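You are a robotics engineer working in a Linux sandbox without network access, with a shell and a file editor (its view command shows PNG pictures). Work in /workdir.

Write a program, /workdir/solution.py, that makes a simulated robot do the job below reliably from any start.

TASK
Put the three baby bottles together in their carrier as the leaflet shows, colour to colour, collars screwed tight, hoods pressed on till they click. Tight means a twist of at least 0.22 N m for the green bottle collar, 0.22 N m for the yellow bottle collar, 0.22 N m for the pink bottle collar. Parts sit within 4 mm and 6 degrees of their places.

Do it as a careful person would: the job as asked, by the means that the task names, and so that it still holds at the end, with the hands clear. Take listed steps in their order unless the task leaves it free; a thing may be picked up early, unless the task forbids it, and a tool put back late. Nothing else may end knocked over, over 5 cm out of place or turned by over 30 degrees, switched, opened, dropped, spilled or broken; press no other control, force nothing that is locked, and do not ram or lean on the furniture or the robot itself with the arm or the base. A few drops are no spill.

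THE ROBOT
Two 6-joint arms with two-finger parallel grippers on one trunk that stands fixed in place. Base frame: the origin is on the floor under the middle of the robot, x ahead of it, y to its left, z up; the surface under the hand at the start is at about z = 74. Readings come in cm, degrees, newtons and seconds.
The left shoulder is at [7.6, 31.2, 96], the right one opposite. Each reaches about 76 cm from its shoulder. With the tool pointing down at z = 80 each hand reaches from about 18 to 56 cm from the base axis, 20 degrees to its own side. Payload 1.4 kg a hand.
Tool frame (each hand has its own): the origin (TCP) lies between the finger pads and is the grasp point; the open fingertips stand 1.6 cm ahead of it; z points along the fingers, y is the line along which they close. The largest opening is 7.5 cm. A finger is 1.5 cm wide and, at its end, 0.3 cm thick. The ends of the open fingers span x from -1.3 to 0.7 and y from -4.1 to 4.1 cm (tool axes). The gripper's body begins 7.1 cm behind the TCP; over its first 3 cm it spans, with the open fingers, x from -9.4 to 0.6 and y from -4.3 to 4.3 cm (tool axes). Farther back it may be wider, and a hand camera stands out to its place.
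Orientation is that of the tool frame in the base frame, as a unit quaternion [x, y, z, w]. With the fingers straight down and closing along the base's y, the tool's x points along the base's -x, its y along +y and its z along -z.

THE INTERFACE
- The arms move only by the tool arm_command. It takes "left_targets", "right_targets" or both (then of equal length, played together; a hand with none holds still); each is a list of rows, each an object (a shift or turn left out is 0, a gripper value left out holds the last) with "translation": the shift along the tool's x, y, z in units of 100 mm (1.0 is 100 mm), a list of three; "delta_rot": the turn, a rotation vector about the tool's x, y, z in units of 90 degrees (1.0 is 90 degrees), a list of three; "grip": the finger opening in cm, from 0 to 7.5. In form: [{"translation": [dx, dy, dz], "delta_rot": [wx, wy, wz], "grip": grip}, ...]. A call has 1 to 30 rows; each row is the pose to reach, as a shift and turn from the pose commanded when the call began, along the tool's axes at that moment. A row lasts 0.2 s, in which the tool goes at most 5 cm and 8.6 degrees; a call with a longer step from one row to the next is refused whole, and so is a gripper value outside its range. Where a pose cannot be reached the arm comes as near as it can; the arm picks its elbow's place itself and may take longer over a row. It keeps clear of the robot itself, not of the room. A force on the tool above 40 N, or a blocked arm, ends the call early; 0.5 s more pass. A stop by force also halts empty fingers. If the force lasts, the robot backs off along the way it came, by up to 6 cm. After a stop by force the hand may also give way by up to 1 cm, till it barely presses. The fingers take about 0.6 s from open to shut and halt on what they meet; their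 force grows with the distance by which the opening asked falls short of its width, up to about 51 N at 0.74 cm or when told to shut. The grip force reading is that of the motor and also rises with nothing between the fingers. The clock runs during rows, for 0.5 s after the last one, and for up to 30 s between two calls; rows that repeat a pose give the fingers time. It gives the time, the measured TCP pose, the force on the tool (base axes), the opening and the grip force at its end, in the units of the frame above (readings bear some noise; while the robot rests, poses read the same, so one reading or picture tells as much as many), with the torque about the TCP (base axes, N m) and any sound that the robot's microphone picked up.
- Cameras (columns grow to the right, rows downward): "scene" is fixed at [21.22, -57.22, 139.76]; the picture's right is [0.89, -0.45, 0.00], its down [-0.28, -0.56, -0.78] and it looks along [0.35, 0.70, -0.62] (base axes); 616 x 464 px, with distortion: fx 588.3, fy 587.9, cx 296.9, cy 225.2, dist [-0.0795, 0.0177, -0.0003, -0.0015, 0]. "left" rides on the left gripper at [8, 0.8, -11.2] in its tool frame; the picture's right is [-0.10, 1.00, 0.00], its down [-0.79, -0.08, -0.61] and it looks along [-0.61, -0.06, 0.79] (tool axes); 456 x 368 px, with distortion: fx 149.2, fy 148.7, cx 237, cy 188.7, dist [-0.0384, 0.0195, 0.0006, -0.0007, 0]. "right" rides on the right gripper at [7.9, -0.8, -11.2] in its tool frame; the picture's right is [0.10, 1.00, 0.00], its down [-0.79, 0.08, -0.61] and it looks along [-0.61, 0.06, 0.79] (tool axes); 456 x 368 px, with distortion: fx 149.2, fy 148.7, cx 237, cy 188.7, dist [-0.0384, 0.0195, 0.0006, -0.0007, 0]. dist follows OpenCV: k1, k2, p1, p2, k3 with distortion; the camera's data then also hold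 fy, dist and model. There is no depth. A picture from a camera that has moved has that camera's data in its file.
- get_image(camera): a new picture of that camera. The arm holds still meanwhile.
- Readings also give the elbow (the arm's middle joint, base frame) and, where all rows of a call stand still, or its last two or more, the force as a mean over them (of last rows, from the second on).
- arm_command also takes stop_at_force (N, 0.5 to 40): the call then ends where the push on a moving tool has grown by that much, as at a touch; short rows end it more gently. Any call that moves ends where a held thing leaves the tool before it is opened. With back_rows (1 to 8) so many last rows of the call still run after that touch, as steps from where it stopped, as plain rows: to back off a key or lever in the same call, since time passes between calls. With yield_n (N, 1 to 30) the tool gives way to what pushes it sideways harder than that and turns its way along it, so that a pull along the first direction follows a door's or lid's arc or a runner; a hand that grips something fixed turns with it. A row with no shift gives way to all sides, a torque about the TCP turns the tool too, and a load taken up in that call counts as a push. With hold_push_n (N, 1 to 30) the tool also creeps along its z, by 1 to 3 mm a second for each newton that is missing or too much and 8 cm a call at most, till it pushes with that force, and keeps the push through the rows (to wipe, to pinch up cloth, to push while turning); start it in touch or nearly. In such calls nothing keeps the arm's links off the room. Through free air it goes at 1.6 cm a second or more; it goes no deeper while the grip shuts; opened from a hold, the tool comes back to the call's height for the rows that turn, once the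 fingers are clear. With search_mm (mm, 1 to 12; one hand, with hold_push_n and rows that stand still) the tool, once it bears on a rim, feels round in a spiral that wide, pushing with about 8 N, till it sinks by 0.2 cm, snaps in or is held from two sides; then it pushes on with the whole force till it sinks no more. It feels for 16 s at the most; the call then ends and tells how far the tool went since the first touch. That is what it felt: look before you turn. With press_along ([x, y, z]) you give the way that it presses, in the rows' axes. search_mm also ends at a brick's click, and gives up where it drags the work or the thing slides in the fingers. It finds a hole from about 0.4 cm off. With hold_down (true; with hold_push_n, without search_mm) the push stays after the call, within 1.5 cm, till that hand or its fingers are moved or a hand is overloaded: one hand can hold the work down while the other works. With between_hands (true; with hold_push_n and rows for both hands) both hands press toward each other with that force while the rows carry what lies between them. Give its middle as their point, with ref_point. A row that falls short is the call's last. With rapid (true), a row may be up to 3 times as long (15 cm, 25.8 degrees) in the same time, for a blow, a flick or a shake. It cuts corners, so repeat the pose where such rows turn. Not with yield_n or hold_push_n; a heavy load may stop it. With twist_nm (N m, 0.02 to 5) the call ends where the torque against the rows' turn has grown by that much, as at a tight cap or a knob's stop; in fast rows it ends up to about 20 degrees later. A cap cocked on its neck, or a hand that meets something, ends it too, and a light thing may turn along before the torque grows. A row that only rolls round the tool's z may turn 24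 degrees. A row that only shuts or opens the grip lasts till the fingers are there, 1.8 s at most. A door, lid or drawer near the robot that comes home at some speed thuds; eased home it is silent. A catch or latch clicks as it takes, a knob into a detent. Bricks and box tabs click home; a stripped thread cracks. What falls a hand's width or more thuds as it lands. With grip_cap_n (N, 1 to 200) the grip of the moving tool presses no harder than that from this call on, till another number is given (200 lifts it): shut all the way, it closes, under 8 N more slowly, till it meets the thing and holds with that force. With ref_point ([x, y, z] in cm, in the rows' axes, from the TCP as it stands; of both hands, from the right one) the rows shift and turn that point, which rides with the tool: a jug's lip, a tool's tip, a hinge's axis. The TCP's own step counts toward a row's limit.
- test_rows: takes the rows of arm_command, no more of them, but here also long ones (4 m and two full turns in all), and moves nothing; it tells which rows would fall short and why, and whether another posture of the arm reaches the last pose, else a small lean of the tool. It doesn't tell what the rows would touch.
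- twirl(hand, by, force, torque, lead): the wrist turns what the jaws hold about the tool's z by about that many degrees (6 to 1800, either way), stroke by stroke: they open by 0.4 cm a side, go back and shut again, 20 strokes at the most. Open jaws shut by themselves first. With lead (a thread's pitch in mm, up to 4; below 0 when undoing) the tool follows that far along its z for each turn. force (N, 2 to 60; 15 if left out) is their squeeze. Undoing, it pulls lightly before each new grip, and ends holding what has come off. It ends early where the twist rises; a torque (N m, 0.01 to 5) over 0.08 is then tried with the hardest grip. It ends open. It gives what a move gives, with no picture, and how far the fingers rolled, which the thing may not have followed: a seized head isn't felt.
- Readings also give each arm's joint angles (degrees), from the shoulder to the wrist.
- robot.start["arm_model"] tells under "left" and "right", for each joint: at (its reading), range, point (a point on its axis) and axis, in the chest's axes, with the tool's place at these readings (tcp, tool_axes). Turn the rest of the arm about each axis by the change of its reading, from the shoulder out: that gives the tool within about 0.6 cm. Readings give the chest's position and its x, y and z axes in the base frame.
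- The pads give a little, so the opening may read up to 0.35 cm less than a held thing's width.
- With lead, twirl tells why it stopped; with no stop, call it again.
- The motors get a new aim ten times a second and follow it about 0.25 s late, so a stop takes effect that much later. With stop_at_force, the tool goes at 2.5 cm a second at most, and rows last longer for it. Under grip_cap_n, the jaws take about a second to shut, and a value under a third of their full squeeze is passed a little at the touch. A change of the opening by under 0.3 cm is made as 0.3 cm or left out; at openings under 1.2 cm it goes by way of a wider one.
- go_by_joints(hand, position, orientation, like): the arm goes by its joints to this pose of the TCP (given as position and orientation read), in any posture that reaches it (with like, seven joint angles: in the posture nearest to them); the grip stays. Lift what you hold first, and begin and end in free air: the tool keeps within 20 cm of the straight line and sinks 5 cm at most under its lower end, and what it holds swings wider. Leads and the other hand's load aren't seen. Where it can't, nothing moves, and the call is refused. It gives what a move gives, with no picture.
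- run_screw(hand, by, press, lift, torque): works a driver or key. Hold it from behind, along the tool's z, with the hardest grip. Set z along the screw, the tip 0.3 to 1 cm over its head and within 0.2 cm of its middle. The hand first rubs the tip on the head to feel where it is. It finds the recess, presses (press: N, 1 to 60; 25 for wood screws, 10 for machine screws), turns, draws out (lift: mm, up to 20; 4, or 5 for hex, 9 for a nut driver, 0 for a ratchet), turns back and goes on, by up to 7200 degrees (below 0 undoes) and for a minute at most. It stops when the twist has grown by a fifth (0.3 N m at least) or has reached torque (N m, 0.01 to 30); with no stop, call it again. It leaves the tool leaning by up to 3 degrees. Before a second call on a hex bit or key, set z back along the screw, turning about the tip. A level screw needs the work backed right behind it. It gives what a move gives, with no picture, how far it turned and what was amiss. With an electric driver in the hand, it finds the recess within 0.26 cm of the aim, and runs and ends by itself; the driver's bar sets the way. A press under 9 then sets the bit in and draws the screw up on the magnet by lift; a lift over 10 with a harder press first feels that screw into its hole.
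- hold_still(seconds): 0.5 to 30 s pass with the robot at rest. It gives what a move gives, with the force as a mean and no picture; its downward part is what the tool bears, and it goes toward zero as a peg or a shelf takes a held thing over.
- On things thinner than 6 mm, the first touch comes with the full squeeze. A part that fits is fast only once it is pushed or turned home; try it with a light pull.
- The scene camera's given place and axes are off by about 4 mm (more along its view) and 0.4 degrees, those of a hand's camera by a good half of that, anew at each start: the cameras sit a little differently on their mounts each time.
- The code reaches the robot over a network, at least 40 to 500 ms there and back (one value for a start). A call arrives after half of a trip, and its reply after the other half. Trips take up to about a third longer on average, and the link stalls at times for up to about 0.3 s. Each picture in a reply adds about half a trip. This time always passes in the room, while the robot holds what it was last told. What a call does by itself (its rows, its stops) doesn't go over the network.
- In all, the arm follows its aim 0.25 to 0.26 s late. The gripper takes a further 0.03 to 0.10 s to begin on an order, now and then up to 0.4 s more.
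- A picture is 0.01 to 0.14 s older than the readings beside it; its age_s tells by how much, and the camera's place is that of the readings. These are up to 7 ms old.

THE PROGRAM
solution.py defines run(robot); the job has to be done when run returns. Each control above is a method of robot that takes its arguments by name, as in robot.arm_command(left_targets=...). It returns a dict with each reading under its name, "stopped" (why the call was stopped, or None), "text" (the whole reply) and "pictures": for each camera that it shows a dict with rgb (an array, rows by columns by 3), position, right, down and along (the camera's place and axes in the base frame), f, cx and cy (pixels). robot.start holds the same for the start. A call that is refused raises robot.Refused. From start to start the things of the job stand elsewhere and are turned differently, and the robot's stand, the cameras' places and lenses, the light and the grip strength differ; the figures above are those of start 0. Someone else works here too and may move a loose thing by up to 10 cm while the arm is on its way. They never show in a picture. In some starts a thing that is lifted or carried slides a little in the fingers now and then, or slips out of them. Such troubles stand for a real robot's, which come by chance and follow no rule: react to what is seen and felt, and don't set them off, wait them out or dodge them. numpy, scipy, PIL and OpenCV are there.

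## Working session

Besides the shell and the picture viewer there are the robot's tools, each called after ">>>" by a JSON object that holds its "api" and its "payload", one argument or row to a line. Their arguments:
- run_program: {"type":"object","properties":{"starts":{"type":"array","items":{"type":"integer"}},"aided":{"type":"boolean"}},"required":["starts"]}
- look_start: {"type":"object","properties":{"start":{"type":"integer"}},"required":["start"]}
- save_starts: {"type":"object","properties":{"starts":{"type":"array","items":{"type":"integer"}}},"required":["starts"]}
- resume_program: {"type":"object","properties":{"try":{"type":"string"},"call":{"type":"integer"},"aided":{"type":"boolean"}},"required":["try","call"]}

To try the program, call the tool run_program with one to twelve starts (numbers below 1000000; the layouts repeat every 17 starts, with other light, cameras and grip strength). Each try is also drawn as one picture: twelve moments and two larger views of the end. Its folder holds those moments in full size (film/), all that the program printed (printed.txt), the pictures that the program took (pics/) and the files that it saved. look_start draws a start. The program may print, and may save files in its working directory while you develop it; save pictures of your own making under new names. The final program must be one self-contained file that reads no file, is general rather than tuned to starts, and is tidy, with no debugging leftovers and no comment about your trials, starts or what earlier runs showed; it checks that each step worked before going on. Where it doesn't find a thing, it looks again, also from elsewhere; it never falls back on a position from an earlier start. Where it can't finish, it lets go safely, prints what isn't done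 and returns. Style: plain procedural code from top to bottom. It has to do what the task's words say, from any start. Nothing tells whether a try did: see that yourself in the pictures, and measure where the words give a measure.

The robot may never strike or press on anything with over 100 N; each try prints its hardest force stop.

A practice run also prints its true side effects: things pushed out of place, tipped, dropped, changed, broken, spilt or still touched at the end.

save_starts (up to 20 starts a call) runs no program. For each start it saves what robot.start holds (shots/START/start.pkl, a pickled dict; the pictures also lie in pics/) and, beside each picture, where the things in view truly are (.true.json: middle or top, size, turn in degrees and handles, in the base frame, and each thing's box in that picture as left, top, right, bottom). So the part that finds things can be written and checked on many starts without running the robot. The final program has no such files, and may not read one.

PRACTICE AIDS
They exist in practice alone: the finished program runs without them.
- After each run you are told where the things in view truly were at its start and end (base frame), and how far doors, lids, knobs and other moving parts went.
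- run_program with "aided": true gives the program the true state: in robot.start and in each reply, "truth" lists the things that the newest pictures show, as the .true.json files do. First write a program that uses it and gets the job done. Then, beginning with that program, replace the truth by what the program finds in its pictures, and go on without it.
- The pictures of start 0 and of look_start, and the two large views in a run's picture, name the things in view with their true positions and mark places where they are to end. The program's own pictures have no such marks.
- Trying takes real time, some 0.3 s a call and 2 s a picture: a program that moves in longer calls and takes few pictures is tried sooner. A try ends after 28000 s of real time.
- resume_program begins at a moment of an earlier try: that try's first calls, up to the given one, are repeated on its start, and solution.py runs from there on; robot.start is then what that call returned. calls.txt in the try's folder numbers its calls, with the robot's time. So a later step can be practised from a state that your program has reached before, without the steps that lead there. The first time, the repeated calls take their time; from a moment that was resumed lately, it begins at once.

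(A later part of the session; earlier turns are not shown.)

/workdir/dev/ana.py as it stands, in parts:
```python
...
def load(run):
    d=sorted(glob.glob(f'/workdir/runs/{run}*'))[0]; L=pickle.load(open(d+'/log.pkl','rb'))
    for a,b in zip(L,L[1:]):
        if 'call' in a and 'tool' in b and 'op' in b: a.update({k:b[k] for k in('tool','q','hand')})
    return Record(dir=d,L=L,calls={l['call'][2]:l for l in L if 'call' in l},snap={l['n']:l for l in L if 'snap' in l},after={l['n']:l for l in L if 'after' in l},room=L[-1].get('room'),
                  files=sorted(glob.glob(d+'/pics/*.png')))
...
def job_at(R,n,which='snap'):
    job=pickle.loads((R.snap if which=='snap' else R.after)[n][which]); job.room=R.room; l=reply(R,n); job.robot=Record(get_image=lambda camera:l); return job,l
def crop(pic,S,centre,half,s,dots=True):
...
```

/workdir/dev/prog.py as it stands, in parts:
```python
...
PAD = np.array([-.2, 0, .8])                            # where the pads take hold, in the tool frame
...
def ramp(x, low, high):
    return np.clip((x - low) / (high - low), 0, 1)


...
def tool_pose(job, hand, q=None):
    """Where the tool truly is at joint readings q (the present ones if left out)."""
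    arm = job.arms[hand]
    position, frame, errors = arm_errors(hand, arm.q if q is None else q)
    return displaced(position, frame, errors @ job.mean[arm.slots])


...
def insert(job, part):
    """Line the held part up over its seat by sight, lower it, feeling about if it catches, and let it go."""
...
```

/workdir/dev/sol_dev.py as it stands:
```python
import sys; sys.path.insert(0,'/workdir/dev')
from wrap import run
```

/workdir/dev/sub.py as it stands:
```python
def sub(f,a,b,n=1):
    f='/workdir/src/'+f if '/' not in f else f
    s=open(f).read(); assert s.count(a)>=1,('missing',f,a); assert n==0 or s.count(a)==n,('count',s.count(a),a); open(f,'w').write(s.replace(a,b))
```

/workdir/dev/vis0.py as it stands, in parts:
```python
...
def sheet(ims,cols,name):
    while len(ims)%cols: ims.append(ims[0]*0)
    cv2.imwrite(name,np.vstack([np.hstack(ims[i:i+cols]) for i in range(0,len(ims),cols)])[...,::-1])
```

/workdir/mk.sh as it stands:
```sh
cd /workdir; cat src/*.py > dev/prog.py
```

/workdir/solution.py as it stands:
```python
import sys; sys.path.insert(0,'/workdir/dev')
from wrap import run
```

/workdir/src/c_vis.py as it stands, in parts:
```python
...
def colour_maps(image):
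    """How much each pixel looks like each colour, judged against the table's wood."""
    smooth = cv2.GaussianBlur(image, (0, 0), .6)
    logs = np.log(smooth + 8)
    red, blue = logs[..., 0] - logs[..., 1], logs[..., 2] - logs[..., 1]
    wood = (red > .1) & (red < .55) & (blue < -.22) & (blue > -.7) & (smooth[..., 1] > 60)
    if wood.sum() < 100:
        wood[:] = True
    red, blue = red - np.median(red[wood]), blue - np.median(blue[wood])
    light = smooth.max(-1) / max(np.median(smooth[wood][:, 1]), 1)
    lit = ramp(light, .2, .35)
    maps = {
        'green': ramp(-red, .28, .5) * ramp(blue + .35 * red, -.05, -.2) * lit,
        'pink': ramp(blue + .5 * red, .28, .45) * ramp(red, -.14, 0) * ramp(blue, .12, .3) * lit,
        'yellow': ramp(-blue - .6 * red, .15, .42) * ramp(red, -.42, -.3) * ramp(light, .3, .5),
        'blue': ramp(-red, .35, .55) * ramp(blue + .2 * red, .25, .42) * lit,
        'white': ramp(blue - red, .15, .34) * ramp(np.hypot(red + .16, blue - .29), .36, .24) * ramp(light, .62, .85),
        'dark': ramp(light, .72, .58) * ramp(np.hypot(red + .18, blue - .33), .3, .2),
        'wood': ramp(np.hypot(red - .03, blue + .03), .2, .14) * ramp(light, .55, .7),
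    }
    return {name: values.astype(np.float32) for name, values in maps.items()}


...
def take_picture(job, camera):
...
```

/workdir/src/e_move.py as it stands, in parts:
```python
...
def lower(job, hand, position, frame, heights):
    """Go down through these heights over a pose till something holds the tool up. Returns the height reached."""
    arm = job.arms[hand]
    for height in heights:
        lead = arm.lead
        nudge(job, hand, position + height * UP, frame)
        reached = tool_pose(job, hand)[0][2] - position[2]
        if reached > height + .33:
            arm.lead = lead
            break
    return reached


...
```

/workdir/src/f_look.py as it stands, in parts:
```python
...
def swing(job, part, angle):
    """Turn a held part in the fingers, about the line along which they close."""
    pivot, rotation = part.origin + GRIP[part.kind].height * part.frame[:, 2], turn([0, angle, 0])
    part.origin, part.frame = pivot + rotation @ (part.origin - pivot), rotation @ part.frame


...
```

```bash
cd /workdir && cat > dev/bluemap.py <<'E'
import sys; sys.path.insert(0,'/workdir/dev')
from ana import *
ims=[]; Rs={}
for a in sys.argv[1:]:
    run,n=a.split(':'); n=int(n); R=Rs.get(run) or load(run); Rs[run]=R
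    job,l=job_at(R,n,'after'); pic=take_picture(job,l['call'][1]['camera'])
    h=job.working or 'left'; p,F=tool_pose(job,h); c=p+F@PAD+[0,0,-5]
    image=pic.image
    smooth = cv2.GaussianBlur(image, (0, 0), .6); logs = np.log(smooth + 8)
    red, blue = logs[..., 0] - logs[..., 1], logs[..., 2] - logs[..., 1]
    wood = (red > .1) & (red < .55) & (blue < -.22) & (blue > -.7) & (smooth[..., 1] > 60)
    red, blue = red - np.median(red[wood]), blue - np.median(blue[wood])
    light = smooth.max(-1) / max(np.median(smooth[wood][:, 1]), 1); lit = ramp(light, .2, .35)
    ims.append(crop(pic,[],c,40,3.5))
    for m in (pic.maps['blue'], ramp(-red,.27,.45)*ramp(blue+.2*red,.25,.42)*lit, ramp(blue-red,.7,1.05)*ramp(blue+.2*red,.25,.42)*lit):
        pic.image=np.dstack([m*255]*3); ims.append(crop(pic,[],c,40,3.5))
vis0.sheet(ims,4,'view/a.png')
E
python3 dev/bluemap.py 036_start1:135 036_start1:198 036_start0:150 036_start13:140 2>&1 | tail -3; grep -n "vent\*" runs/036_start0/trace.txt | head -12;  grep -n "vent\*" runs/036_start13/trace.txt | head -12
```

```text
    job=pickle.loads((R.snap if which=='snap' else R.after)[n][which]); job.room=R.room; l=reply(R,n); job.robot=Record(get_image=lambda camera:l); return job,l
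                     ~~~~~~~~~~~~~~~~~~~~~~~~~~~~~~~~~~~~~~^^^
KeyError: 150
62:127   look left vent* 38/0.82 tilt 0.3/2 e[-0.23  1.12  0.12]
63:128   look scene vent* 19/1.00 tilt 0.9/2 e[-0.24  1.03  0.05] stray cy:35/0.0
66:131   look left vent* 41/1.00 tilt 0.5/2 e[0.03 0.97 0.02] | bottle 12/1.00 tilt 0.0/0 e[-0.09  0.99 -0.04] | REL [ 0.12 -0.02  0.06] | off [-0.29 -0.08 10.66]
67:132   look scene vent* 18/1.00 tilt 1.1/2 e[-0.03  0.97  0.02] | bottle 21/0.81 tilt 0.0/0 e[-0.09  0.99 -0.04] | REL [ 0.06 -0.02  0.06] | off [-0.41 -0.08 10.66] stray cy:35/0.0
68:134   look left vent* 38/1.00 tilt 0.6/1 e[0.01 0.97 0.05] | bottle 20/0.78 tilt 0.0/0 e[-0.09  1.   -0.04] | REL [ 0.1  -0.03  0.09] | off [0.01 0.12 3.39]
77:157   look left vent* 34/0.98 tilt 0.7/3 e[-0.05  1.01 -0.07]
78:158   look scene vent* 19/1.00 tilt 1.7/3 e[-0.16  1.04  0.02] stray cy:40/0.0
81:161   look left vent* 43/0.93 tilt 1.0/2 e[ 0.01  0.99 -0.  ] | bottle 12/0.92 tilt 0.0/0 e[-0.    1.04 -0.03] | REL [ 0.01 -0.05  0.03] | off [-0.43  0.4  10.93]
82:163   look scene vent* 18/1.00 tilt 0.6/2 e[ 0.09  0.94 -0.07] | bottle 25/0.68 tilt 0.0/0 e[-0.01  1.03 -0.04] | REL [ 0.09 -0.09 -0.03] | off [ 0.31  0.15 10.57] stray cy:40/0.0
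83:165   look left vent* 40/1.00 tilt 1.1/3 e[ 0.09  0.9  -0.09] | bottle 22/0.67 tilt 0.0/0 e[-0.01  1.05 -0.04] | REL [ 0.09 -0.15 -0.06] | off [-0.24  0.34  3.04]
92:184   look left vent* 40/0.97 tilt 1.2/3 e[-0.16  1.18  0.06]
93:185   look scene vent* 19/1.00 tilt 1.9/3 e[-0.12  1.16  0.06] stray cy:40/0.0
64:123   look left vent* 33/0.94 tilt 0.8/4 e[ 0.85 -0.03  0.03]
65:124   look scene vent* 13/1.00 tilt 0.9/4 e[ 0.85 -0.06  0.01]
68:128   look left vent* 45/0.82 tilt 1.8/3 e[ 0.92 -0.35 -0.13] | bottle 12/1.00 tilt 0.1/0 e[ 0.72 -0.3  -0.02] | REL [ 0.2  -0.05 -0.11] | off [-0.3   0.55 10.59]
69:131   look scene vent* 19/1.00 tilt 0.9/2 e[ 0.95 -0.31  0.05] | bottle 26/0.91 tilt 0.1/0 e[ 0.71 -0.31 -0.02] | REL [ 0.23 -0.01  0.07] | off [-0.24  0.22 10.37]
70:133   look left vent* 45/0.84 tilt 0.3/1 e[ 0.89 -0.39 -0.16] | bottle 24/0.96 tilt 0.1/0 e[ 0.72 -0.29 -0.03] | REL [ 0.18 -0.1  -0.13] | off [-0.05  0.01  3.07]
79:151   look left vent* 33/0.85 tilt 0.5/3 e[ 0.77 -0.07  0.1 ]
80:152   look scene vent* 0/0.00 tilt 0.5/3 e[ 0.77 -0.07  0.1 ]
83:155   look left vent* 40/1.00 tilt 1.3/3 e[ 0.98 -0.33  0.03] | bottle 12/0.83 tilt 0.1/0 e[ 0.73 -0.33 -0.01] | REL [0.25 0.   0.05] | off [-0.3   0.59 10.85]
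84:157   look scene vent* 23/1.00 tilt 1.3/2 e[ 0.84 -0.31  0.13] | bottle 26/0.72 tilt 0.1/0 e[ 0.74 -0.34 -0.01] | REL [0.1  0.03 0.14] | off [-0.29  0.17 10.44]
85:159   look left vent* 39/1.00 tilt 0.0/1 e[ 0.89 -0.33 -0.04] | bottle 22/0.70 tilt 0.1/0 e[ 0.74 -0.32 -0.02] | REL [ 0.15 -0.01 -0.02] | off [-0.05 -0.01  2.98]
94:180   look left vent* 37/0.97 tilt 0.7/1 e[ 0.63 -0.05  0.19]
95:181   look scene vent* 0/0.00 tilt 0.7/1 e[ 0.63 -0.06  0.19]
```

```bash
cd /workdir && python3 dev/bluemap.py 036_start1:135 036_start1:198 036_start0:161 036_start13:128 2>&1 | tail -3
```

```text
(no output)
```

View /workdir/view/a.png

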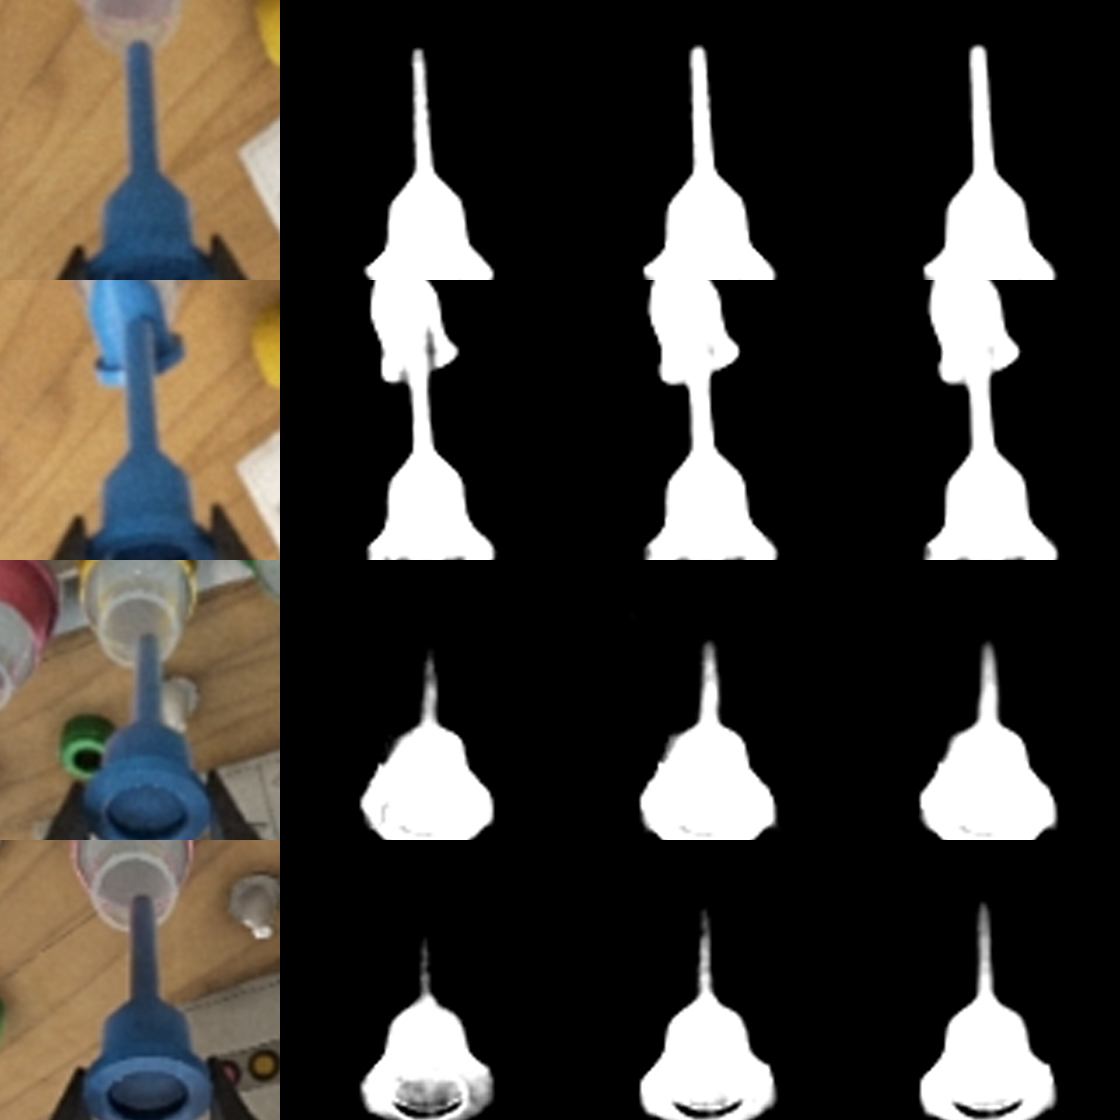

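```bash
cd /workdir && python3 - <<'E'
import sys; sys.path.insert(0,'dev')
from sub import sub
sub('c_vis.py',"'blue': ramp(-red, .35, .55) * ramp(blue + .2 * red, .25, .42) * lit,","'blue': ramp(blue - red, .64, .98) * ramp(blue + .2 * red, .23, .4) * lit,")
sub('e_move.py','''        reached = tool_pose(job, hand)[0][2] - position[2]
        if reached > height + .33:''','''        *aside, reached = tool_pose(job, hand)[0] - position
        if reached > height + .33 or np.hypot(*aside) > .8:''')
sub('e_move.py','till something holds the tool up.','till something holds the tool up or pushes it aside.\n   ')
E
sh mk.sh; grep -n -A3 "^def lower" src/e_move.py; cat dev/survey_pics.py | head -40; cat dev/sv.py | head -40
```

```text
65:def lower(job, hand, position, frame, heights):
66-    """Go down through these heights over a pose till something holds the tool up or pushes it aside.
67-    Returns the height reached."""
68-    arm = job.arms[hand]
import sys; sys.path.insert(0,'/workdir/dev')
from ana import *
def survey_pics(run):
    R=load(run); ns=sorted(R.after)[:9]; P=[]
    for n in ns:
        job,l=job_at(R,n,'after'); P.append(take_picture(job,l['call'][1]['camera']))
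    return R,job,P
import sys; sys.path.insert(0,'/workdir/dev')
from ana import *
R=load(sys.argv[1]); prev=None
for n in range(int(sys.argv[2]),int(sys.argv[3])):
    l=R.calls[n]
    if 'tool' not in l: print(n,l['call'][0]); continue
    h=l['hand']; pa,Fa=forward(h,l['aim'][h])[:2]; p,F=forward(h,l['q'])[:2]
    if prev is None: prev=pa,p,l['q'],l['aim'][h]
    out=turn([0,0,-SIDE[h]*l['q'][0]])
    print(n,l['ctx'][-1][:6],'daim',(pa-prev[0])@out,'dpos',(p-prev[1])@out,'rot',Rotation.from_matrix(F@Fa.T).as_rotvec(degrees=True)@out,'aim-q',(l['aim'][h]-l['q']).round(1),'F',(np.array(l[h+'_wrist_force'])@out).round(0)); prev=pa,p,l['q'],l['aim'][h]
```

```bash
cd /workdir && python3 dev/lint.py dev/prog.py | grep -v "unused local"; cp dev/sol_dev.py solution.py
```

```text
unused globals []
fields never read ['inner', 'normals', 'points', 'scale', 'score']
longest line 165 lines 1734
```

>>> {"api": "run_program", "payload": {
  "starts": [1,4,2,3,5,6,8,10],
  "aided": true
}}

```text
start 1: the program ran to its end; ended at 20 s after 11 calls; force stops 0; side effects: none; picture: runs/037_start1/film.png
truly, at the start (base frame, cm): bottle carrier middle [42.8, 2.8, 75.9], turned -83.0 degrees; green sleeved bottle middle [25.2, 27.3, 79.6], turned -7.0 degrees; vent tube middle [33.3, 29.8, 79.3], turned -90.0 degrees; teat middle [25.4, 4.4, 76.1], turned 5.0 degrees; yellow sleeved bottle middle [23.0, 16.6, 79.6], turned 94.0 degrees; vent tube middle [39.8, 29.8, 79.3], turned -90.0 degrees; teat middle [30.6, -34.3, 76.1], turned -47.0 degrees; pink sleeved bottle middle [31.4, 16.1, 79.6], turned 139.0 degrees; vent tube middle [46.3, 29.8, 79.3], turned -90.0 degrees; teat middle [54.1, 8.9, 76.1], turned 173.0 degrees; green bottle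 collar middle [64.1, -30.1, 75.3], turned -81.0 degrees; green bottle hood middle [30.6, -24.5, 76.0], turned 22.0 degrees; yellow bottle collar middle [32.5, -4.8, 75.3], turned -117.0 degrees; yellow bottle hood middle [56.7, -4.6, 76.0], turned 32.0 degrees; pink bottle collar middle [44.4, -29.7, 75.3], turned 9.0 degrees; pink bottle hood middle [24.4, -14.0, 76.0], turned -140.0 degrees
truly, at the end (base frame, cm): bottle carrier middle [42.8, 2.8, 75.9], turned -83.0 degrees; green sleeved bottle middle [25.2, 27.3, 79.6], turned -7.0 degrees; vent tube middle [33.3, 29.8, 79.3], turned -90.0 degrees; teat middle [25.4, 4.4, 76.1], turned 5.0 degrees; yellow sleeved bottle middle [23.0, 16.6, 79.6], turned 94.0 degrees; vent tube middle [39.8, 29.8, 79.3], turned -90.0 degrees; teat middle [30.6, -34.3, 76.1], turned -47.0 degrees; pink sleeved bottle middle [31.4, 16.1, 79.6], turned 139.0 degrees; vent tube middle [46.3, 29.8, 79.3], turned -90.0 degrees; teat middle [54.1, 8.9, 76.1], turned 173.0 degrees; green bottle collar middle [64.1, -30.1, 75.3], turned -81.0 degrees; green bottle hood middle [30.6, -24.5, 76.0], turned 22.0 degrees; yellow bottle collar middle [32.5, -4.8, 75.3], turned -117.0 degrees; yellow bottle hood middle [56.7, -4.6, 76.0], turned 32.0 degrees; pink bottle collar middle [44.4, -29.7, 75.3], turned 9.0 degrees; pink bottle hood middle [24.4, -14.0, 76.0], turned -140.0 degrees
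/dev/wrap.py", line 47, in g
    try: r=f(job,*a,**k)
           ~^^^^^^^^^^^^
  File "/workdir/dev/prog.py", line 1643, in find_everything
    map_room(job, survey(job))
                  ~~~~~~^^^^^
  File "/workdir/dev/wrap.py", line 47, in g
    try: r=f(job,*a,**k)
           ~^^^^^^^^^^^^
  File "/workdir/dev/prog.py", line 1067, in survey
    picture = look(job, camera)
  File "/workdir/dev/wrap.py", line 47, in g
    try: r=f(job,*a,**k)
           ~^^^^^^^^^^^^
  File "/workdir/dev/prog.py", line 1047, in look
    before = follow(job, part, picture, before)
  File "/workdir/dev/prog.py", line 1026, in follow
    swing(job, part, guess)
    ~~~~~^^^^^^^^^^^^^^^^^^
  File "/workdir/dev/prog.py", line 1002, in swing
    pivot, rotation = part.origin + GRIP[part.kind].height * part.frame[:, 2], turn([0, angle, 0])
                                    ~~~~^^^^^^^^^^^
KeyError: 'ring'

start 4: the program ran to its end; ended at 19 s after 11 calls; force stops 0; side effects: none; picture: runs/037_start4/film.png
truly, at the start (base frame, cm): bottle carrier middle [38.3, 11.3, 75.9], turned -89.0 degrees; green sleeved bottle middle [27.0, 13.0, 79.6], turned -83.0 degrees; vent tube middle [29.8, 36.9, 79.3], turned -64.0 degrees; teat middle [40.3, -8.2, 76.1], turned 87.0 degrees; yellow sleeved bottle middle [26.1, 25.5, 79.6], turned -51.0 degrees; vent tube middle [35.7, 39.7, 79.3], turned -64.0 degrees; teat middle [47.7, -1.9, 76.1], turned 100.0 degrees; pink sleeved bottle middle [47.9, 20.6, 79.6], turned 73.0 degrees; vent tube middle [41.5, 42.5, 79.3], turned -64.0 degrees; teat middle [30.4, 4.2, 76.1], turned -15.0 degrees; green bottle collar middle [42.1, -20.8, 75.3], turned 89.0 degrees; green bottle hood middle [20.0, -5.4, 76.0], turned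 -134.0 degrees; yellow bottle collar middle [36.7, -33.7, 75.3], turned -71.0 degrees; yellow bottle hood middle [29.8, -8.7, 76.0], turned 160.0 degrees; pink bottle collar middle [56.4, -30.8, 75.3], turned -25.0 degrees; pink bottle hood middle [19.5, -15.7, 76.0], turned 61.0 degrees
truly, at the end (base frame, cm): bottle carrier middle [38.3, 11.3, 75.9], turned -89.0 degrees; green sleeved bottle middle [27.0, 13.0, 79.6], turned -83.0 degrees; vent tube middle [29.8, 36.9, 79.3], turned -64.0 degrees; teat middle [40.3, -8.2, 76.1], turned 87.0 degrees; yellow sleeved bottle middle [26.1, 25.5, 79.6], turned -51.0 degrees; vent tube middle [35.7, 39.7, 79.3], turned -64.0 degrees; teat middle [47.7, -1.9, 76.1], turned 100.0 degrees; pink sleeved bottle middle [47.9, 20.6, 79.6], turned 73.0 degrees; vent tube middle [41.5, 42.5, 79.3], turned -64.0 degrees; teat middle [30.4, 4.2, 76.1], turned -15.0 degrees; green bottle collar middle [42.1, -20.8, 75.3], turned 89.0 degrees; green bottle hood middle [20.0, -5.4, 76.0], turned -134.0 degrees; yellow bottle collar middle [36.7, -33.7, 75.3], turned -71.0 degrees; yellow bottle hood middle [29.8, -8.7, 76.0], turned 160.0 degrees; pink bottle collar middle [56.4, -30.8, 75.3], turned -25.0 degrees; pink bottle hood middle [19.5, -15.7, 76.0], turned 61.0 degrees
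/dev/wrap.py", line 47, in g
    try: r=f(job,*a,**k)
           ~^^^^^^^^^^^^
  File "/workdir/dev/prog.py", line 1643, in find_everything
    map_room(job, survey(job))
                  ~~~~~~^^^^^
  File "/workdir/dev/wrap.py", line 47, in g
    try: r=f(job,*a,**k)
           ~^^^^^^^^^^^^
  File "/workdir/dev/prog.py", line 1067, in survey
    picture = look(job, camera)
  File "/workdir/dev/wrap.py", line 47, in g
    try: r=f(job,*a,**k)
           ~^^^^^^^^^^^^
  File "/workdir/dev/prog.py", line 1047, in look
    before = follow(job, part, picture, before)
  File "/workdir/dev/prog.py", line 1026, in follow
    swing(job, part, guess)
    ~~~~~^^^^^^^^^^^^^^^^^^
  File "/workdir/dev/prog.py", line 1002, in swing
    pivot, rotation = part.origin + GRIP[part.kind].height * part.frame[:, 2], turn([0, angle, 0])
                                    ~~~~^^^^^^^^^^^
KeyError: 'ring'

start 2: the program ran to its end; ended at 1808 s after 887 calls; force stops 0; side effects: none; picture: runs/037_start2/film.png
truly, at the start (base frame, cm): bottle carrier middle [52.9, 23.2, 75.9], turned -94.0 degrees; green sleeved bottle middle [34.6, 30.7, 79.6], turned -154.0 degrees; vent tube middle [42.9, 51.7, 79.3], turned -58.0 degrees; teat middle [55.2, 6.5, 76.1], turned 55.0 degrees; yellow sleeved bottle middle [33.1, 49.8, 79.6], turned 143.0 degrees; vent tube middle [48.4, 55.2, 79.3], turned -58.0 degrees; teat middle [38.9, 5.8, 76.1], turned -89.0 degrees; pink sleeved bottle middle [35.5, 20.1, 79.6], turned -108.0 degrees; vent tube middle [53.9, 58.6, 79.3], turned -58.0 degrees; teat middle [44.0, -13.3, 76.1], turned 79.0 degrees; green bottle collar middle [55.9, -24.8, 75.3], turned -143.0 degrees; green bottle hood middle [65.6, -20.5, 76.0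], turned 24.0 degrees; yellow bottle collar middle [43.6, 28.5, 75.3], turned 5.0 degrees; yellow bottle hood middle [50.0, -12.8, 76.0], turned -175.0 degrees; pink bottle collar middle [58.3, -6.3, 75.3], turned 111.0 degrees; pink bottle hood middle [47.7, -0.3, 76.0], turned -144.0 degrees
truly, at the end (base frame, cm): bottle carrier middle [53.1, 23.1, 75.9], turned -94.0 degrees; green sleeved bottle middle [53.7, 31.1, 80.3], turned -175.0 degrees; vent tube middle [53.8, 31.1, 81.9], turned -119.0 degrees; yellow sleeved bottle middle [53.2, 23.2, 80.3], turned 75.0 degrees; vent tube middle [53.3, 23.2, 81.9], turned -88.0 degrees; pink sleeved bottle middle [52.6, 15.2, 80.3], turned -122.0 degrees; vent tube middle [52.6, 15.3, 81.9], turned -147.0 degrees; green bottle collar middle [53.7, 31.1, 86.2], turned 23.0 degrees; green bottle hood middle [53.7, 31.1, 88.9], turned 85.0 degrees; yellow bottle collar middle [53.2, 23.2, 86.2], turned 111.0 degrees; yellow bottle hood middle [53.2, 23.2, 88.9], turned -131.0 degrees; pink bottle collar middle [52.6, 15.2, 86.2], turned -113.0 degrees; pink bottle hood middle [52.6, 15.2, 88.9], turned -158.0 degrees; drying stand middle [48.4, 55.2, 76.5], turned -58.0 degrees; teal baby t-shirt middle [54.0, -55.7, 76.0], its own corners (two of the hem, then the upper outer ends) [[51.7, -57.0, 74.1], [46.6, -49.7, 75.0], [49.9, -53.6, 74.8], [61.9, -62.4, 74.1]], the middle of its top edge [54.2, -44.0, 74.2], 32% lying open
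Trouble: the fingers missed the white teat
Trouble: the fingers missed the white teat
All three bottles are put together.

start 3: the program ran to its end; ended at 23 s after 11 calls; force stops 0; side effects: none; picture: runs/037_start3/film.png
truly, at the start (base frame, cm): bottle carrier middle [44.0, 11.5, 75.9], turned -168.0 degrees; green sleeved bottle middle [49.5, 30.6, 79.6], turned -100.0 degrees; vent tube middle [27.9, 41.2, 79.3], turned -126.0 degrees; teat middle [43.6, -13.6, 76.1], turned 110.0 degrees; yellow sleeved bottle middle [40.0, -1.8, 79.6], turned 80.0 degrees; vent tube middle [33.2, 37.4, 79.3], turned -126.0 degrees; teat middle [46.9, -19.6, 76.1], turned -110.0 degrees; pink sleeved bottle middle [23.6, 18.7, 79.6], turned 159.0 degrees; vent tube middle [38.4, 33.7, 79.3], turned -126.0 degrees; teat middle [31.8, -29.7, 76.1], turned -70.0 degrees; green bottle collar middle [53.8, -33.2, 75.3], turned 91.0 degrees; green bottle hood middle [31.6, -17.1, 76.0], turned 79.0 degrees; yellow bottle collar middle [51.0, -5.3, 75.3], turned 173.0 degrees; yellow bottle hood middle [29.0, -39.6, 76.0], turned 102.0 degrees; pink bottle collar middle [26.2, 2.4, 75.3], turned -146.0 degrees; pink bottle hood middle [24.8, -7.4, 76.0], turned -172.0 degrees
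truly, at the end (base frame, cm): bottle carrier middle [44.0, 11.5, 75.9], turned -168.0 degrees; green sleeved bottle middle [49.5, 30.6, 79.6], turned -100.0 degrees; vent tube middle [27.9, 41.2, 79.3], turned -126.0 degrees; teat middle [43.6, -13.6, 76.1], turned 110.0 degrees; yellow sleeved bottle middle [40.0, -1.8, 79.6], turned 80.0 degrees; vent tube middle [33.2, 37.4, 79.3], turned -126.0 degrees; teat middle [46.9, -19.6, 76.1], turned -110.0 degrees; pink sleeved bottle middle [23.6, 18.7, 79.6], turned 159.0 degrees; vent tube middle [38.4, 33.7, 79.3], turned -126.0 degrees; teat middle [31.8, -29.7, 76.1], turned -70.0 degrees; green bottle collar middle [53.8, -33.2, 75.3], turned 91.0 degrees; green bottle hood middle [31.6, -17.1, 76.0], turned 79.0 degrees; yellow bottle collar middle [51.0, -5.3, 75.3], turned 173.0 degrees; yellow bottle hood middle [29.0, -39.6, 76.0], turned 102.0 degrees; pink bottle collar middle [26.2, 2.4, 75.3], turned -146.0 degrees; pink bottle hood middle [24.8, -7.4, 76.0], turned -172.0 degrees
/dev/wrap.py", line 47, in g
    try: r=f(job,*a,**k)
           ~^^^^^^^^^^^^
  File "/workdir/dev/prog.py", line 1643, in find_everything
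    map_room(job, survey(job))
                  ~~~~~~^^^^^
  File "/workdir/dev/wrap.py", line 47, in g
    try: r=f(job,*a,**k)
           ~^^^^^^^^^^^^
  File "/workdir/dev/prog.py", line 1067, in survey
    picture = look(job, camera)
  File "/workdir/dev/wrap.py", line 47, in g
    try: r=f(job,*a,**k)
           ~^^^^^^^^^^^^
  File "/workdir/dev/prog.py", line 1047, in look
    before = follow(job, part, picture, before)
  File "/workdir/dev/prog.py", line 1026, in follow
    swing(job, part, guess)
    ~~~~~^^^^^^^^^^^^^^^^^^
  File "/workdir/dev/prog.py", line 1002, in swing
    pivot, rotation = part.origin + GRIP[part.kind].height * part.frame[:, 2], turn([0, angle, 0])
                                    ~~~~^^^^^^^^^^^
KeyError: 'ring'

start 5: the program ran to its end; ended at 1444 s after 816 calls; force stops 0; side effects: none; picture: runs/037_start5/film.png
truly, at the start (base frame, cm): bottle carrier middle [41.8, 11.2, 75.9], turned 9.0 degrees; green sleeved bottle middle [42.3, 29.6, 79.6], turned -118.0 degrees; vent tube middle [32.3, 43.2, 79.3], turned -88.0 degrees; teat middle [23.6, 21.1, 76.1], turned -151.0 degrees; yellow sleeved bottle middle [39.2, 54.4, 79.6], turned -145.0 degrees; vent tube middle [38.8, 43.4, 79.3], turned -88.0 degrees; teat middle [61.8, -8.8, 76.1], turned -8.0 degrees; pink sleeved bottle middle [52.6, 24.3, 79.6], turned -79.0 degrees; vent tube middle [45.3, 43.6, 79.3], turned -88.0 degrees; teat middle [32.2, 30.2, 76.1], turned -74.0 degrees; green bottle collar middle [48.8, -15.3, 75.3], turned -100.0 degrees; green bottle hood middle [35.0, -2.7, 76.0], turned -145.0 degrees; yellow bottle collar middle [20.7, 3.0, 75.3], turned 40.0 degrees; yellow bottle hood middle [32.3, -12.5, 76.0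], turned -61.0 degrees; pink bottle collar middle [48.5, -1.7, 75.3], turned -27.0 degrees; pink bottle hood middle [24.3, -20.8, 76.0], turned -176.0 degrees
truly, at the end (base frame, cm): bottle carrier middle [41.9, 11.2, 75.9], turned 9.0 degrees; green sleeved bottle middle [34.0, 9.9, 80.3], turned -157.0 degrees; yellow sleeved bottle middle [41.9, 11.3, 80.3], turned 148.0 degrees; vent tube middle [41.8, 11.3, 81.9], turned 98.0 degrees; pink sleeved bottle middle [50.0, 12.5, 80.3], turned -105.0 degrees; green bottle collar middle [34.0, 9.9, 86.2], turned 40.0 degrees; green bottle hood middle [34.0, 9.9, 88.9], turned -92.0 degrees; yellow bottle collar middle [41.9, 11.3, 86.2], turned -113.0 degrees; yellow bottle hood middle [41.9, 11.3, 88.9], turned -8.0 degrees; pink bottle collar middle [50.0, 12.5, 86.2], turned 93.0 degrees; pink bottle hood middle [50.0, 12.5, 88.9], turned -122.0 degrees; drying stand middle [38.8, 43.4, 76.5], turned -88.0 degrees; teal baby t-shirt middle [44.0, -60.7, 76.0], its own corners (two of the hem, then the upper outer ends) [[41.7, -62.0, 74.1], [36.6, -54.7, 75.0], [39.9, -58.5, 74.8], [51.9, -67.4, 74.1]], the middle of its top edge [44.2, -49.0, 74.2], 32% lying open
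Trouble: the left hand does not get into place
Trouble: no hand can take the white teat to its place
Trouble: no hand can take the white teat to its place
Trouble: no hand can take the white teat to its place
Trouble: the white teat does not sit right
All three bottles are put together.

start 6: the program ran to its end; ended at 26 s after 14 calls; force stops 0; side effects: none; picture: runs/037_start6/film.png
truly, at the start (base frame, cm): bottle carrier middle [51.7, 7.7, 75.9], turned -92.0 degrees; green sleeved bottle middle [57.8, 29.5, 79.6], turned 159.0 degrees; vent tube middle [45.2, 39.9, 79.3], turned -97.0 degrees; teat middle [41.2, -7.1, 76.1], turned 108.0 degrees; yellow sleeved bottle middle [35.6, 47.1, 79.6], turned 34.0 degrees; vent tube middle [51.6, 39.2, 79.3], turned -97.0 degrees; teat middle [31.9, 16.3, 76.1], turned -101.0 degrees; pink sleeved bottle middle [38.8, 24.5, 79.6], turned 75.0 degrees; vent tube middle [58.1, 38.4, 79.3], turned -97.0 degrees; teat middle [60.7, -7.6, 76.1], turned 120.0 degrees; green bottle collar middle [50.8, -9.5, 75.3], turned -55.0 degrees; green bottle hood middle [35.8, -14.9, 76.0], turned -37.0 degrees; yellow bottle collar middle [45.9, -30.4, 75.3], turned -162.0 degrees; yellow bottle hood middle [39.4, 0.3, 76.0], turned 159.0 degrees; pink bottle collar middle [39.5, 11.6, 75.3], turned -177.0 degrees; pink bottle hood middle [64.1, -36.3, 76.0], turned -78.0 degrees
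truly, at the end (base frame, cm): bottle carrier middle [51.7, 7.7, 75.9], turned -92.0 degrees; green sleeved bottle middle [57.8, 29.5, 79.6], turned 159.0 degrees; vent tube middle [45.2, 39.9, 79.3], turned -97.0 degrees; teat middle [41.2, -7.1, 76.1], turned 108.0 degrees; yellow sleeved bottle middle [35.6, 47.1, 79.6], turned 34.0 degrees; vent tube middle [51.6, 39.2, 79.3], turned -97.0 degrees; teat middle [31.9, 16.3, 76.1], turned -101.0 degrees; pink sleeved bottle middle [38.8, 24.5, 79.6], turned 75.0 degrees; vent tube middle [58.1, 38.4, 79.3], turned -97.0 degrees; teat middle [60.7, -7.6, 76.1], turned 120.0 degrees; green bottle collar middle [50.8, -9.5, 75.3], turned -55.0 degrees; green bottle hood middle [35.8, -14.9, 76.0], turned -37.0 degrees; yellow bottle collar middle [45.9, -30.4, 75.3], turned -162.0 degrees; yellow bottle hood middle [39.4, 0.3, 76.0], turned 159.0 degrees; pink bottle collar middle [39.5, 11.6, 75.3], turned -177.0 degrees; pink bottle hood middle [64.1, -36.3, 76.0], turned -78.0 degrees
/dev/wrap.py", line 47, in g
    try: r=f(job,*a,**k)
           ~^^^^^^^^^^^^
  File "/workdir/dev/prog.py", line 1643, in find_everything
    map_room(job, survey(job))
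                  ~~~~~~^^^^^
  File "/workdir/dev/wrap.py", line 47, in g
    try: r=f(job,*a,**k)
           ~^^^^^^^^^^^^
  File "/workdir/dev/prog.py", line 1067, in survey
    picture = look(job, camera)
  File "/workdir/dev/wrap.py", line 47, in g
    try: r=f(job,*a,**k)
           ~^^^^^^^^^^^^
  File "/workdir/dev/prog.py", line 1047, in look
    before = follow(job, part, picture, before)
  File "/workdir/dev/prog.py", line 1026, in follow
    swing(job, part, guess)
    ~~~~~^^^^^^^^^^^^^^^^^^
  File "/workdir/dev/prog.py", line 1002, in swing
    pivot, rotation = part.origin + GRIP[part.kind].height * part.frame[:, 2], turn([0, angle, 0])
                                    ~~~~^^^^^^^^^^^
KeyError: 'ring'

start 8: the program ran to its end; ended at 1362 s after 653 calls; force stops 0; side effects: dc green bottle is still touched; dc green collar is still touched; picture: runs/037_start8/film.png
truly, at the start (base frame, cm): bottle carrier middle [56.4, 11.4, 75.9], turned -90.0 degrees; green sleeved bottle middle [33.5, 30.7, 79.6], turned 161.0 degrees; vent tube middle [45.2, 38.0, 79.3], turned -84.0 degrees; teat middle [45.2, 9.6, 76.1], turned 28.0 degrees; yellow sleeved bottle middle [42.6, 22.7, 79.6], turned 0.0 degrees; vent tube middle [51.6, 38.7, 79.3], turned -84.0 degrees; teat middle [42.7, -14.2, 76.1], turned 134.0 degrees; pink sleeved bottle middle [48.9, 49.6, 79.6], turned 67.0 degrees; vent tube middle [58.1, 39.3, 79.3], turned -84.0 degrees; teat middle [39.9, -26.4, 76.1], turned 40.0 degrees; green bottle collar middle [60.5, -5.7, 75.3], turned 177.0 degrees; green bottle hood middle [66.1, -16.4, 76.0], turned -23.0 degrees; yellow bottle collar middle [34.2, 8.7, 75.3], turned 35.0 degrees; yellow bottle hood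 middle [55.1, -27.1, 76.0], turned -167.0 degrees; pink bottle collar middle [43.6, -2.6, 75.3], turned -178.0 degrees; pink bottle hood middle [52.5, -9.2, 76.0], turned -85.0 degrees
truly, at the end (base frame, cm): bottle carrier middle [49.0, -11.8, 75.9], turned -82.0 degrees; green sleeved bottle middle [42.4, -2.1, 79.8], turned -121.0 degrees; vent tube middle [50.3, -19.7, 81.9], turned -118.0 degrees; teat middle [37.0, 3.0, 77.3], turned 41.0 degrees; yellow sleeved bottle middle [49.0, -11.7, 80.3], turned 3.0 degrees; vent tube middle [49.0, -11.7, 81.9], turned -122.0 degrees; teat middle [49.1, -11.7, 88.1], turned 160.0 degrees; pink sleeved bottle middle [50.2, -19.7, 80.3], turned 2.0 degrees; vent tube middle [41.3, -1.1, 79.1], turned -159.0 degrees; teat middle [50.2, -19.7, 88.1], turned 64.0 degrees; green bottle collar middle [38.1, 2.0, 77.9], turned -128.0 degrees; green bottle hood middle [66.1, -16.4, 76.0], turned -23.0 degrees; yellow bottle collar middle [49.0, -11.7, 86.2], turned 164.0 degrees; yellow bottle hood middle [55.4, -27.4, 76.0], turned -162.0 degrees; pink bottle collar middle [50.2, -19.7, 86.2], turned -38.0 degrees; pink bottle hood middle [51.1, -26.1, 76.0], turned -67.0 degrees
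Trouble: the white teat does not sit right
Trouble: the left hand does not get into place
Trouble: the green collar can not be seated as it is held
Trouble: the left hand does not get into place
Trouble: there is no room to put the green collar down
Trouble: there is no room to put the green collar down
Trouble: there is no room to put the green collar down
Trouble: there is no room to put the green collar down
Trouble: there is no room to put the green collar down
Trouble: there is no room to put the green collar down
Trouble: there is no room to put the green collar down
Trouble: there is no room to put the green collar down
Not done: the collars, hoods (the green collar does not get onto its seat).
Trouble: there is no room to put the green collar down
Trouble: there is no room to put the green collar down
Trouble: there is no room to put the green collar down
The hands could not be taken away.

start 10: the program ran to its end; ended at 1484 s after 838 calls; force stops 0; side effects: none; picture: runs/037_start10/film.png
truly, at the start (base frame, cm): bottle carrier middle [52.4, 21.4, 75.9], turned -102.0 degrees; green sleeved bottle middle [46.4, 44.6, 79.6], turned -172.0 degrees; vent tube middle [33.7, 57.3, 79.3], turned -90.0 degrees; teat middle [41.3, 22.8, 76.1], turned -61.0 degrees; yellow sleeved bottle middle [39.5, 31.9, 79.6], turned -179.0 degrees; vent tube middle [40.2, 57.3, 79.3], turned -90.0 degrees; teat middle [42.3, -20.8, 76.1], turned 136.0 degrees; pink sleeved bottle middle [58.9, 44.9, 79.6], turned -112.0 degrees; vent tube middle [46.7, 57.3, 79.3], turned -90.0 degrees; teat middle [50.6, -20.3, 76.1], turned 7.0 degrees; green bottle collar middle [63.7, 11.2, 75.3], turned 113.0 degrees; green bottle hood middle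 [37.4, 1.1, 76.0], turned 8.0 degrees; yellow bottle collar middle [63.6, -4.5, 75.3], turned 40.0 degrees; yellow bottle hood middle [40.2, 10.3, 76.0], turned -178.0 degrees; pink bottle collar middle [32.7, 13.5, 75.3], turned 77.0 degrees; pink bottle hood middle [53.6, -10.2, 76.0], turned 113.0 degrees
truly, at the end (base frame, cm): bottle carrier middle [52.6, 21.4, 75.9], turned -102.0 degrees; green sleeved bottle middle [54.3, 29.3, 80.3], turned 136.0 degrees; vent tube middle [54.3, 29.4, 81.9], turned -159.0 degrees; yellow sleeved bottle middle [52.7, 21.4, 80.3], turned 140.0 degrees; vent tube middle [52.7, 21.5, 81.9], turned -144.0 degrees; pink sleeved bottle middle [50.9, 13.6, 80.3], turned -152.0 degrees; vent tube middle [51.0, 13.6, 81.9], turned -145.0 degrees; green bottle collar middle [54.3, 29.3, 86.2], turned -172.0 degrees; green bottle hood middle [54.3, 29.3, 88.9], turned 53.0 degrees; yellow bottle collar middle [52.7, 21.4, 86.2], turned 158.0 degrees; yellow bottle hood middle [52.7, 21.4, 88.9], turned -149.0 degrees; pink bottle collar middle [50.9, 13.6, 86.2], turned -160.0 degrees; pink bottle hood middle [50.9, 13.6, 88.9], turned 146.0 degrees; drying stand middle [40.4, 57.5, 76.5], turned -91.0 degrees; teal baby t-shirt middle [54.0, -50.7, 76.0], its own corners (two of the hem, then the upper outer ends) [[51.7, -52.0, 74.1], [46.6, -44.7, 75.0], [49.9, -48.6, 74.8], [61.9, -57.4, 74.1]], the middle of its top edge [54.2, -39.0, 74.2], 32% lying open
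Trouble: the white teat does not sit right
All three bottles are put together.
```

```bash
cd /workdir && python3 - <<'E'
import sys; sys.path.insert(0,'dev')
from sub import sub
sub('f_look.py','''            swing(job, part, guess)
''','''            if guess:
                swing(job, part, guess)
''')
E
sh mk.sh; grep -n "TROUBLE\|^[0-9]* FIT\|SCREW\|TIGHT" runs/037_start8/trace.txt | cut -c1-150 | head -50; tail -n +1 runs/037_start8/trace.txt | sed -n '/FIT green collar/,$p' | cut -c1-260 | head -60
```

```text
12:20 FIT pink bottle -> pink try 1 t 40.6 cpu 19
27:52 FIT yellow bottle -> yellow try 1 t 118.4 cpu 24
42:82 FIT green bottle -> green try 1 t 176.0 cpu 29
58:113 FIT blue vent -> pink try 1 t 237.2 cpu 34
75:150 FIT blue vent -> yellow try 1 t 310.1 cpu 37
90:178 FIT blue vent -> green try 1 t 364.8 cpu 40
106:208 FIT white teat -> pink try 1 t 422.3 cpu 44
121:237 FIT white teat -> yellow try 1 t 482.7 cpu 50
136:271 FIT white teat -> green try 1 t 557.0 cpu 56
150:305 TROUBLE the white teat does not sit right
153:306 FIT white teat -> green try 2 t 626.2 cpu 63
169:335 FIT pink collar -> pink try 1 t 675.3 cpu 66
183:367 SCREW pink
270:461  TIGHT at 630 [0.11 0.11 0.11 0.13 0.58] base 0.10500000000000001
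272:461 FIT yellow collar -> yellow try 1 t 942.2 cpu 77
286:491 SCREW yellow
354:565  TIGHT at 630 [0.11 0.12 0.14 0.26 0.69] base 0.09
356:565 FIT green collar -> green try 1 t 1154.5 cpu 86
368:592 FIT green collar -> green try 2 t 1220.8 cpu 96
381:625 TROUBLE the left hand does not get into place
384:626 FIT green collar -> green try 3 t 1300.3 cpu 101
386:626 TROUBLE the green collar can not be seated as it is held
391:638 TROUBLE the left hand does not get into place
395:641 TROUBLE there is no room to put the green collar down
399:644 TROUBLE there is no room to put the green collar down
403:645 TROUBLE there is no room to put the green collar down
407:646 TROUBLE there is no room to put the green collar down
411:647 TROUBLE there is no room to put the green collar down
415:648 TROUBLE there is no room to put the green collar down
419:649 TROUBLE there is no room to put the green collar down
423:650 TROUBLE there is no room to put the green collar down
427:651 TROUBLE there is no room to put the green collar down
430:652 TROUBLE there is no room to put the green collar down
433:653 TROUBLE there is no room to put the green collar down
565 FIT green collar -> green try 1 t 1154.5 cpu 86
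565  plan right lean 30 yaw 30 way [0. 0. 1.] cost 5.6 at [59.71 -6.53 74.02] detour ['[34. 12. 74.]']
568   look right collar 68/0.94 tilt 0.1/0 e[-0.79 -0.84  0.02]
571   look right collar 65/0.92 tilt 0.1/0 e[-0.79 -0.84  0.02]
577   look right collar* 44/0.95 tilt 0.9/0 e[-0.77 -0.93 -0.  ]
578   look scene collar* 13/0.92 tilt 0.9/0 e[-0.78 -0.93 -0.  ]
578  picked 4.62
578  set_down
582   look right collar* 47/0.97 tilt 0.5/1 e[-0.81 -0.91  0.1 ]
587   lower reached 0.09 F [1.3 0.7 6.9]
592   look right collar 74/0.97 tilt 0.0/0 e[-0.68 -0.9   0.01]
592 STEP collar
592 FIT green collar -> green try 2 t 1220.8 cpu 96
592  plan left lean 20 yaw 330 way [0. 0. 1.] cost 0.9 at [34.22 12.4  74.01] detour []
595   look left collar 76/0.92 tilt 0.0/0 e[-0.64 -0.96  0.01]
598   look left collar 78/0.91 tilt 0.0/0 e[-0.64 -0.96  0.01]
603   look left collar* 54/0.79 tilt 0.6/0 e[-0.74 -0.93  0.  ]
604   look scene collar* 0/0.00 tilt 0.6/0 e[-0.73 -0.94  0.  ]
604  picked 4.62
604  insert
607   look left collar* 53/0.97 tilt 0.8/1 e[-0.76 -0.92 -0.14] | bottle 18/0.62 tilt 0.4/0 e[-0.77 -1.01 -0.03] | REL [ 0.01  0.09 -0.11] | off [0.   0.11 6.99]
608   look scene collar* 13/0.92 tilt 0.6/1 e[-0.74 -0.94 -0.17] | bottle 19/0.45 tilt 0.4/0 e[-0.78 -1.03 -0.03] | REL [ 0.04  0.09 -0.14] | off [0.02 0.11 6.96]
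610   look left collar* 38/0.98 tilt 1.3/3 e[-0.67 -0.99 -0.07] | bottle 24/0.80 tilt 0.4/0 e[-0.79 -1.01 -0.03] | REL [ 0.12  0.03 -0.03] | off [-0.24  0.05  2.17]
617   lower reached 0.77 F [ 0.2 -0.1  2.6]
619   look left collar* 52/0.99 tilt 6.1/7 e[-0.7  -0.99 -0.16] | bottle 24/0.81 tilt 0.4/0 e[-0.8  -1.02 -0.03] | REL [ 0.1   0.03 -0.13] | off [ 0.5  -0.09  2.78]
625 TROUBLE the left hand does not get into place
625 STEP collar
625  back_out left
626 FIT green collar -> green try 3 t 1300.3 cpu 101
626  insert
626 TROUBLE the green collar can not be seated as it is held
626 STEP collar
626  back_out left
627  set_down
632   look left collar* 40/0.22 tilt 3.5/81 e[-0.31 -2.32 -0.43] stray by:46/0.2 bp:76/0.0 cg:40/0.2
638 TROUBLE the left hand does not get into place
638 STEP collar
638  back_out left
641  set_down
641 TROUBLE there is no room to put the green collar down
641 STEP collar
641  back_out left
644  set_down
644 TROUBLE there is no room to put the green collar down
644 STEP collar
644  back_out left
645  set_down
645 TROUBLE there is no room to put the green collar down
645 STEP collar
645  back_out left
646  set_down
646 TROUBLE there is no room to put the green collar down
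646 STEP collar
646  back_out left
647  set_down
647 TROUBLE there is no room to put the green collar down
647 STEP collar
647  back_out left
648  set_down
648 TROUBLE there is no room to put the green collar down
```

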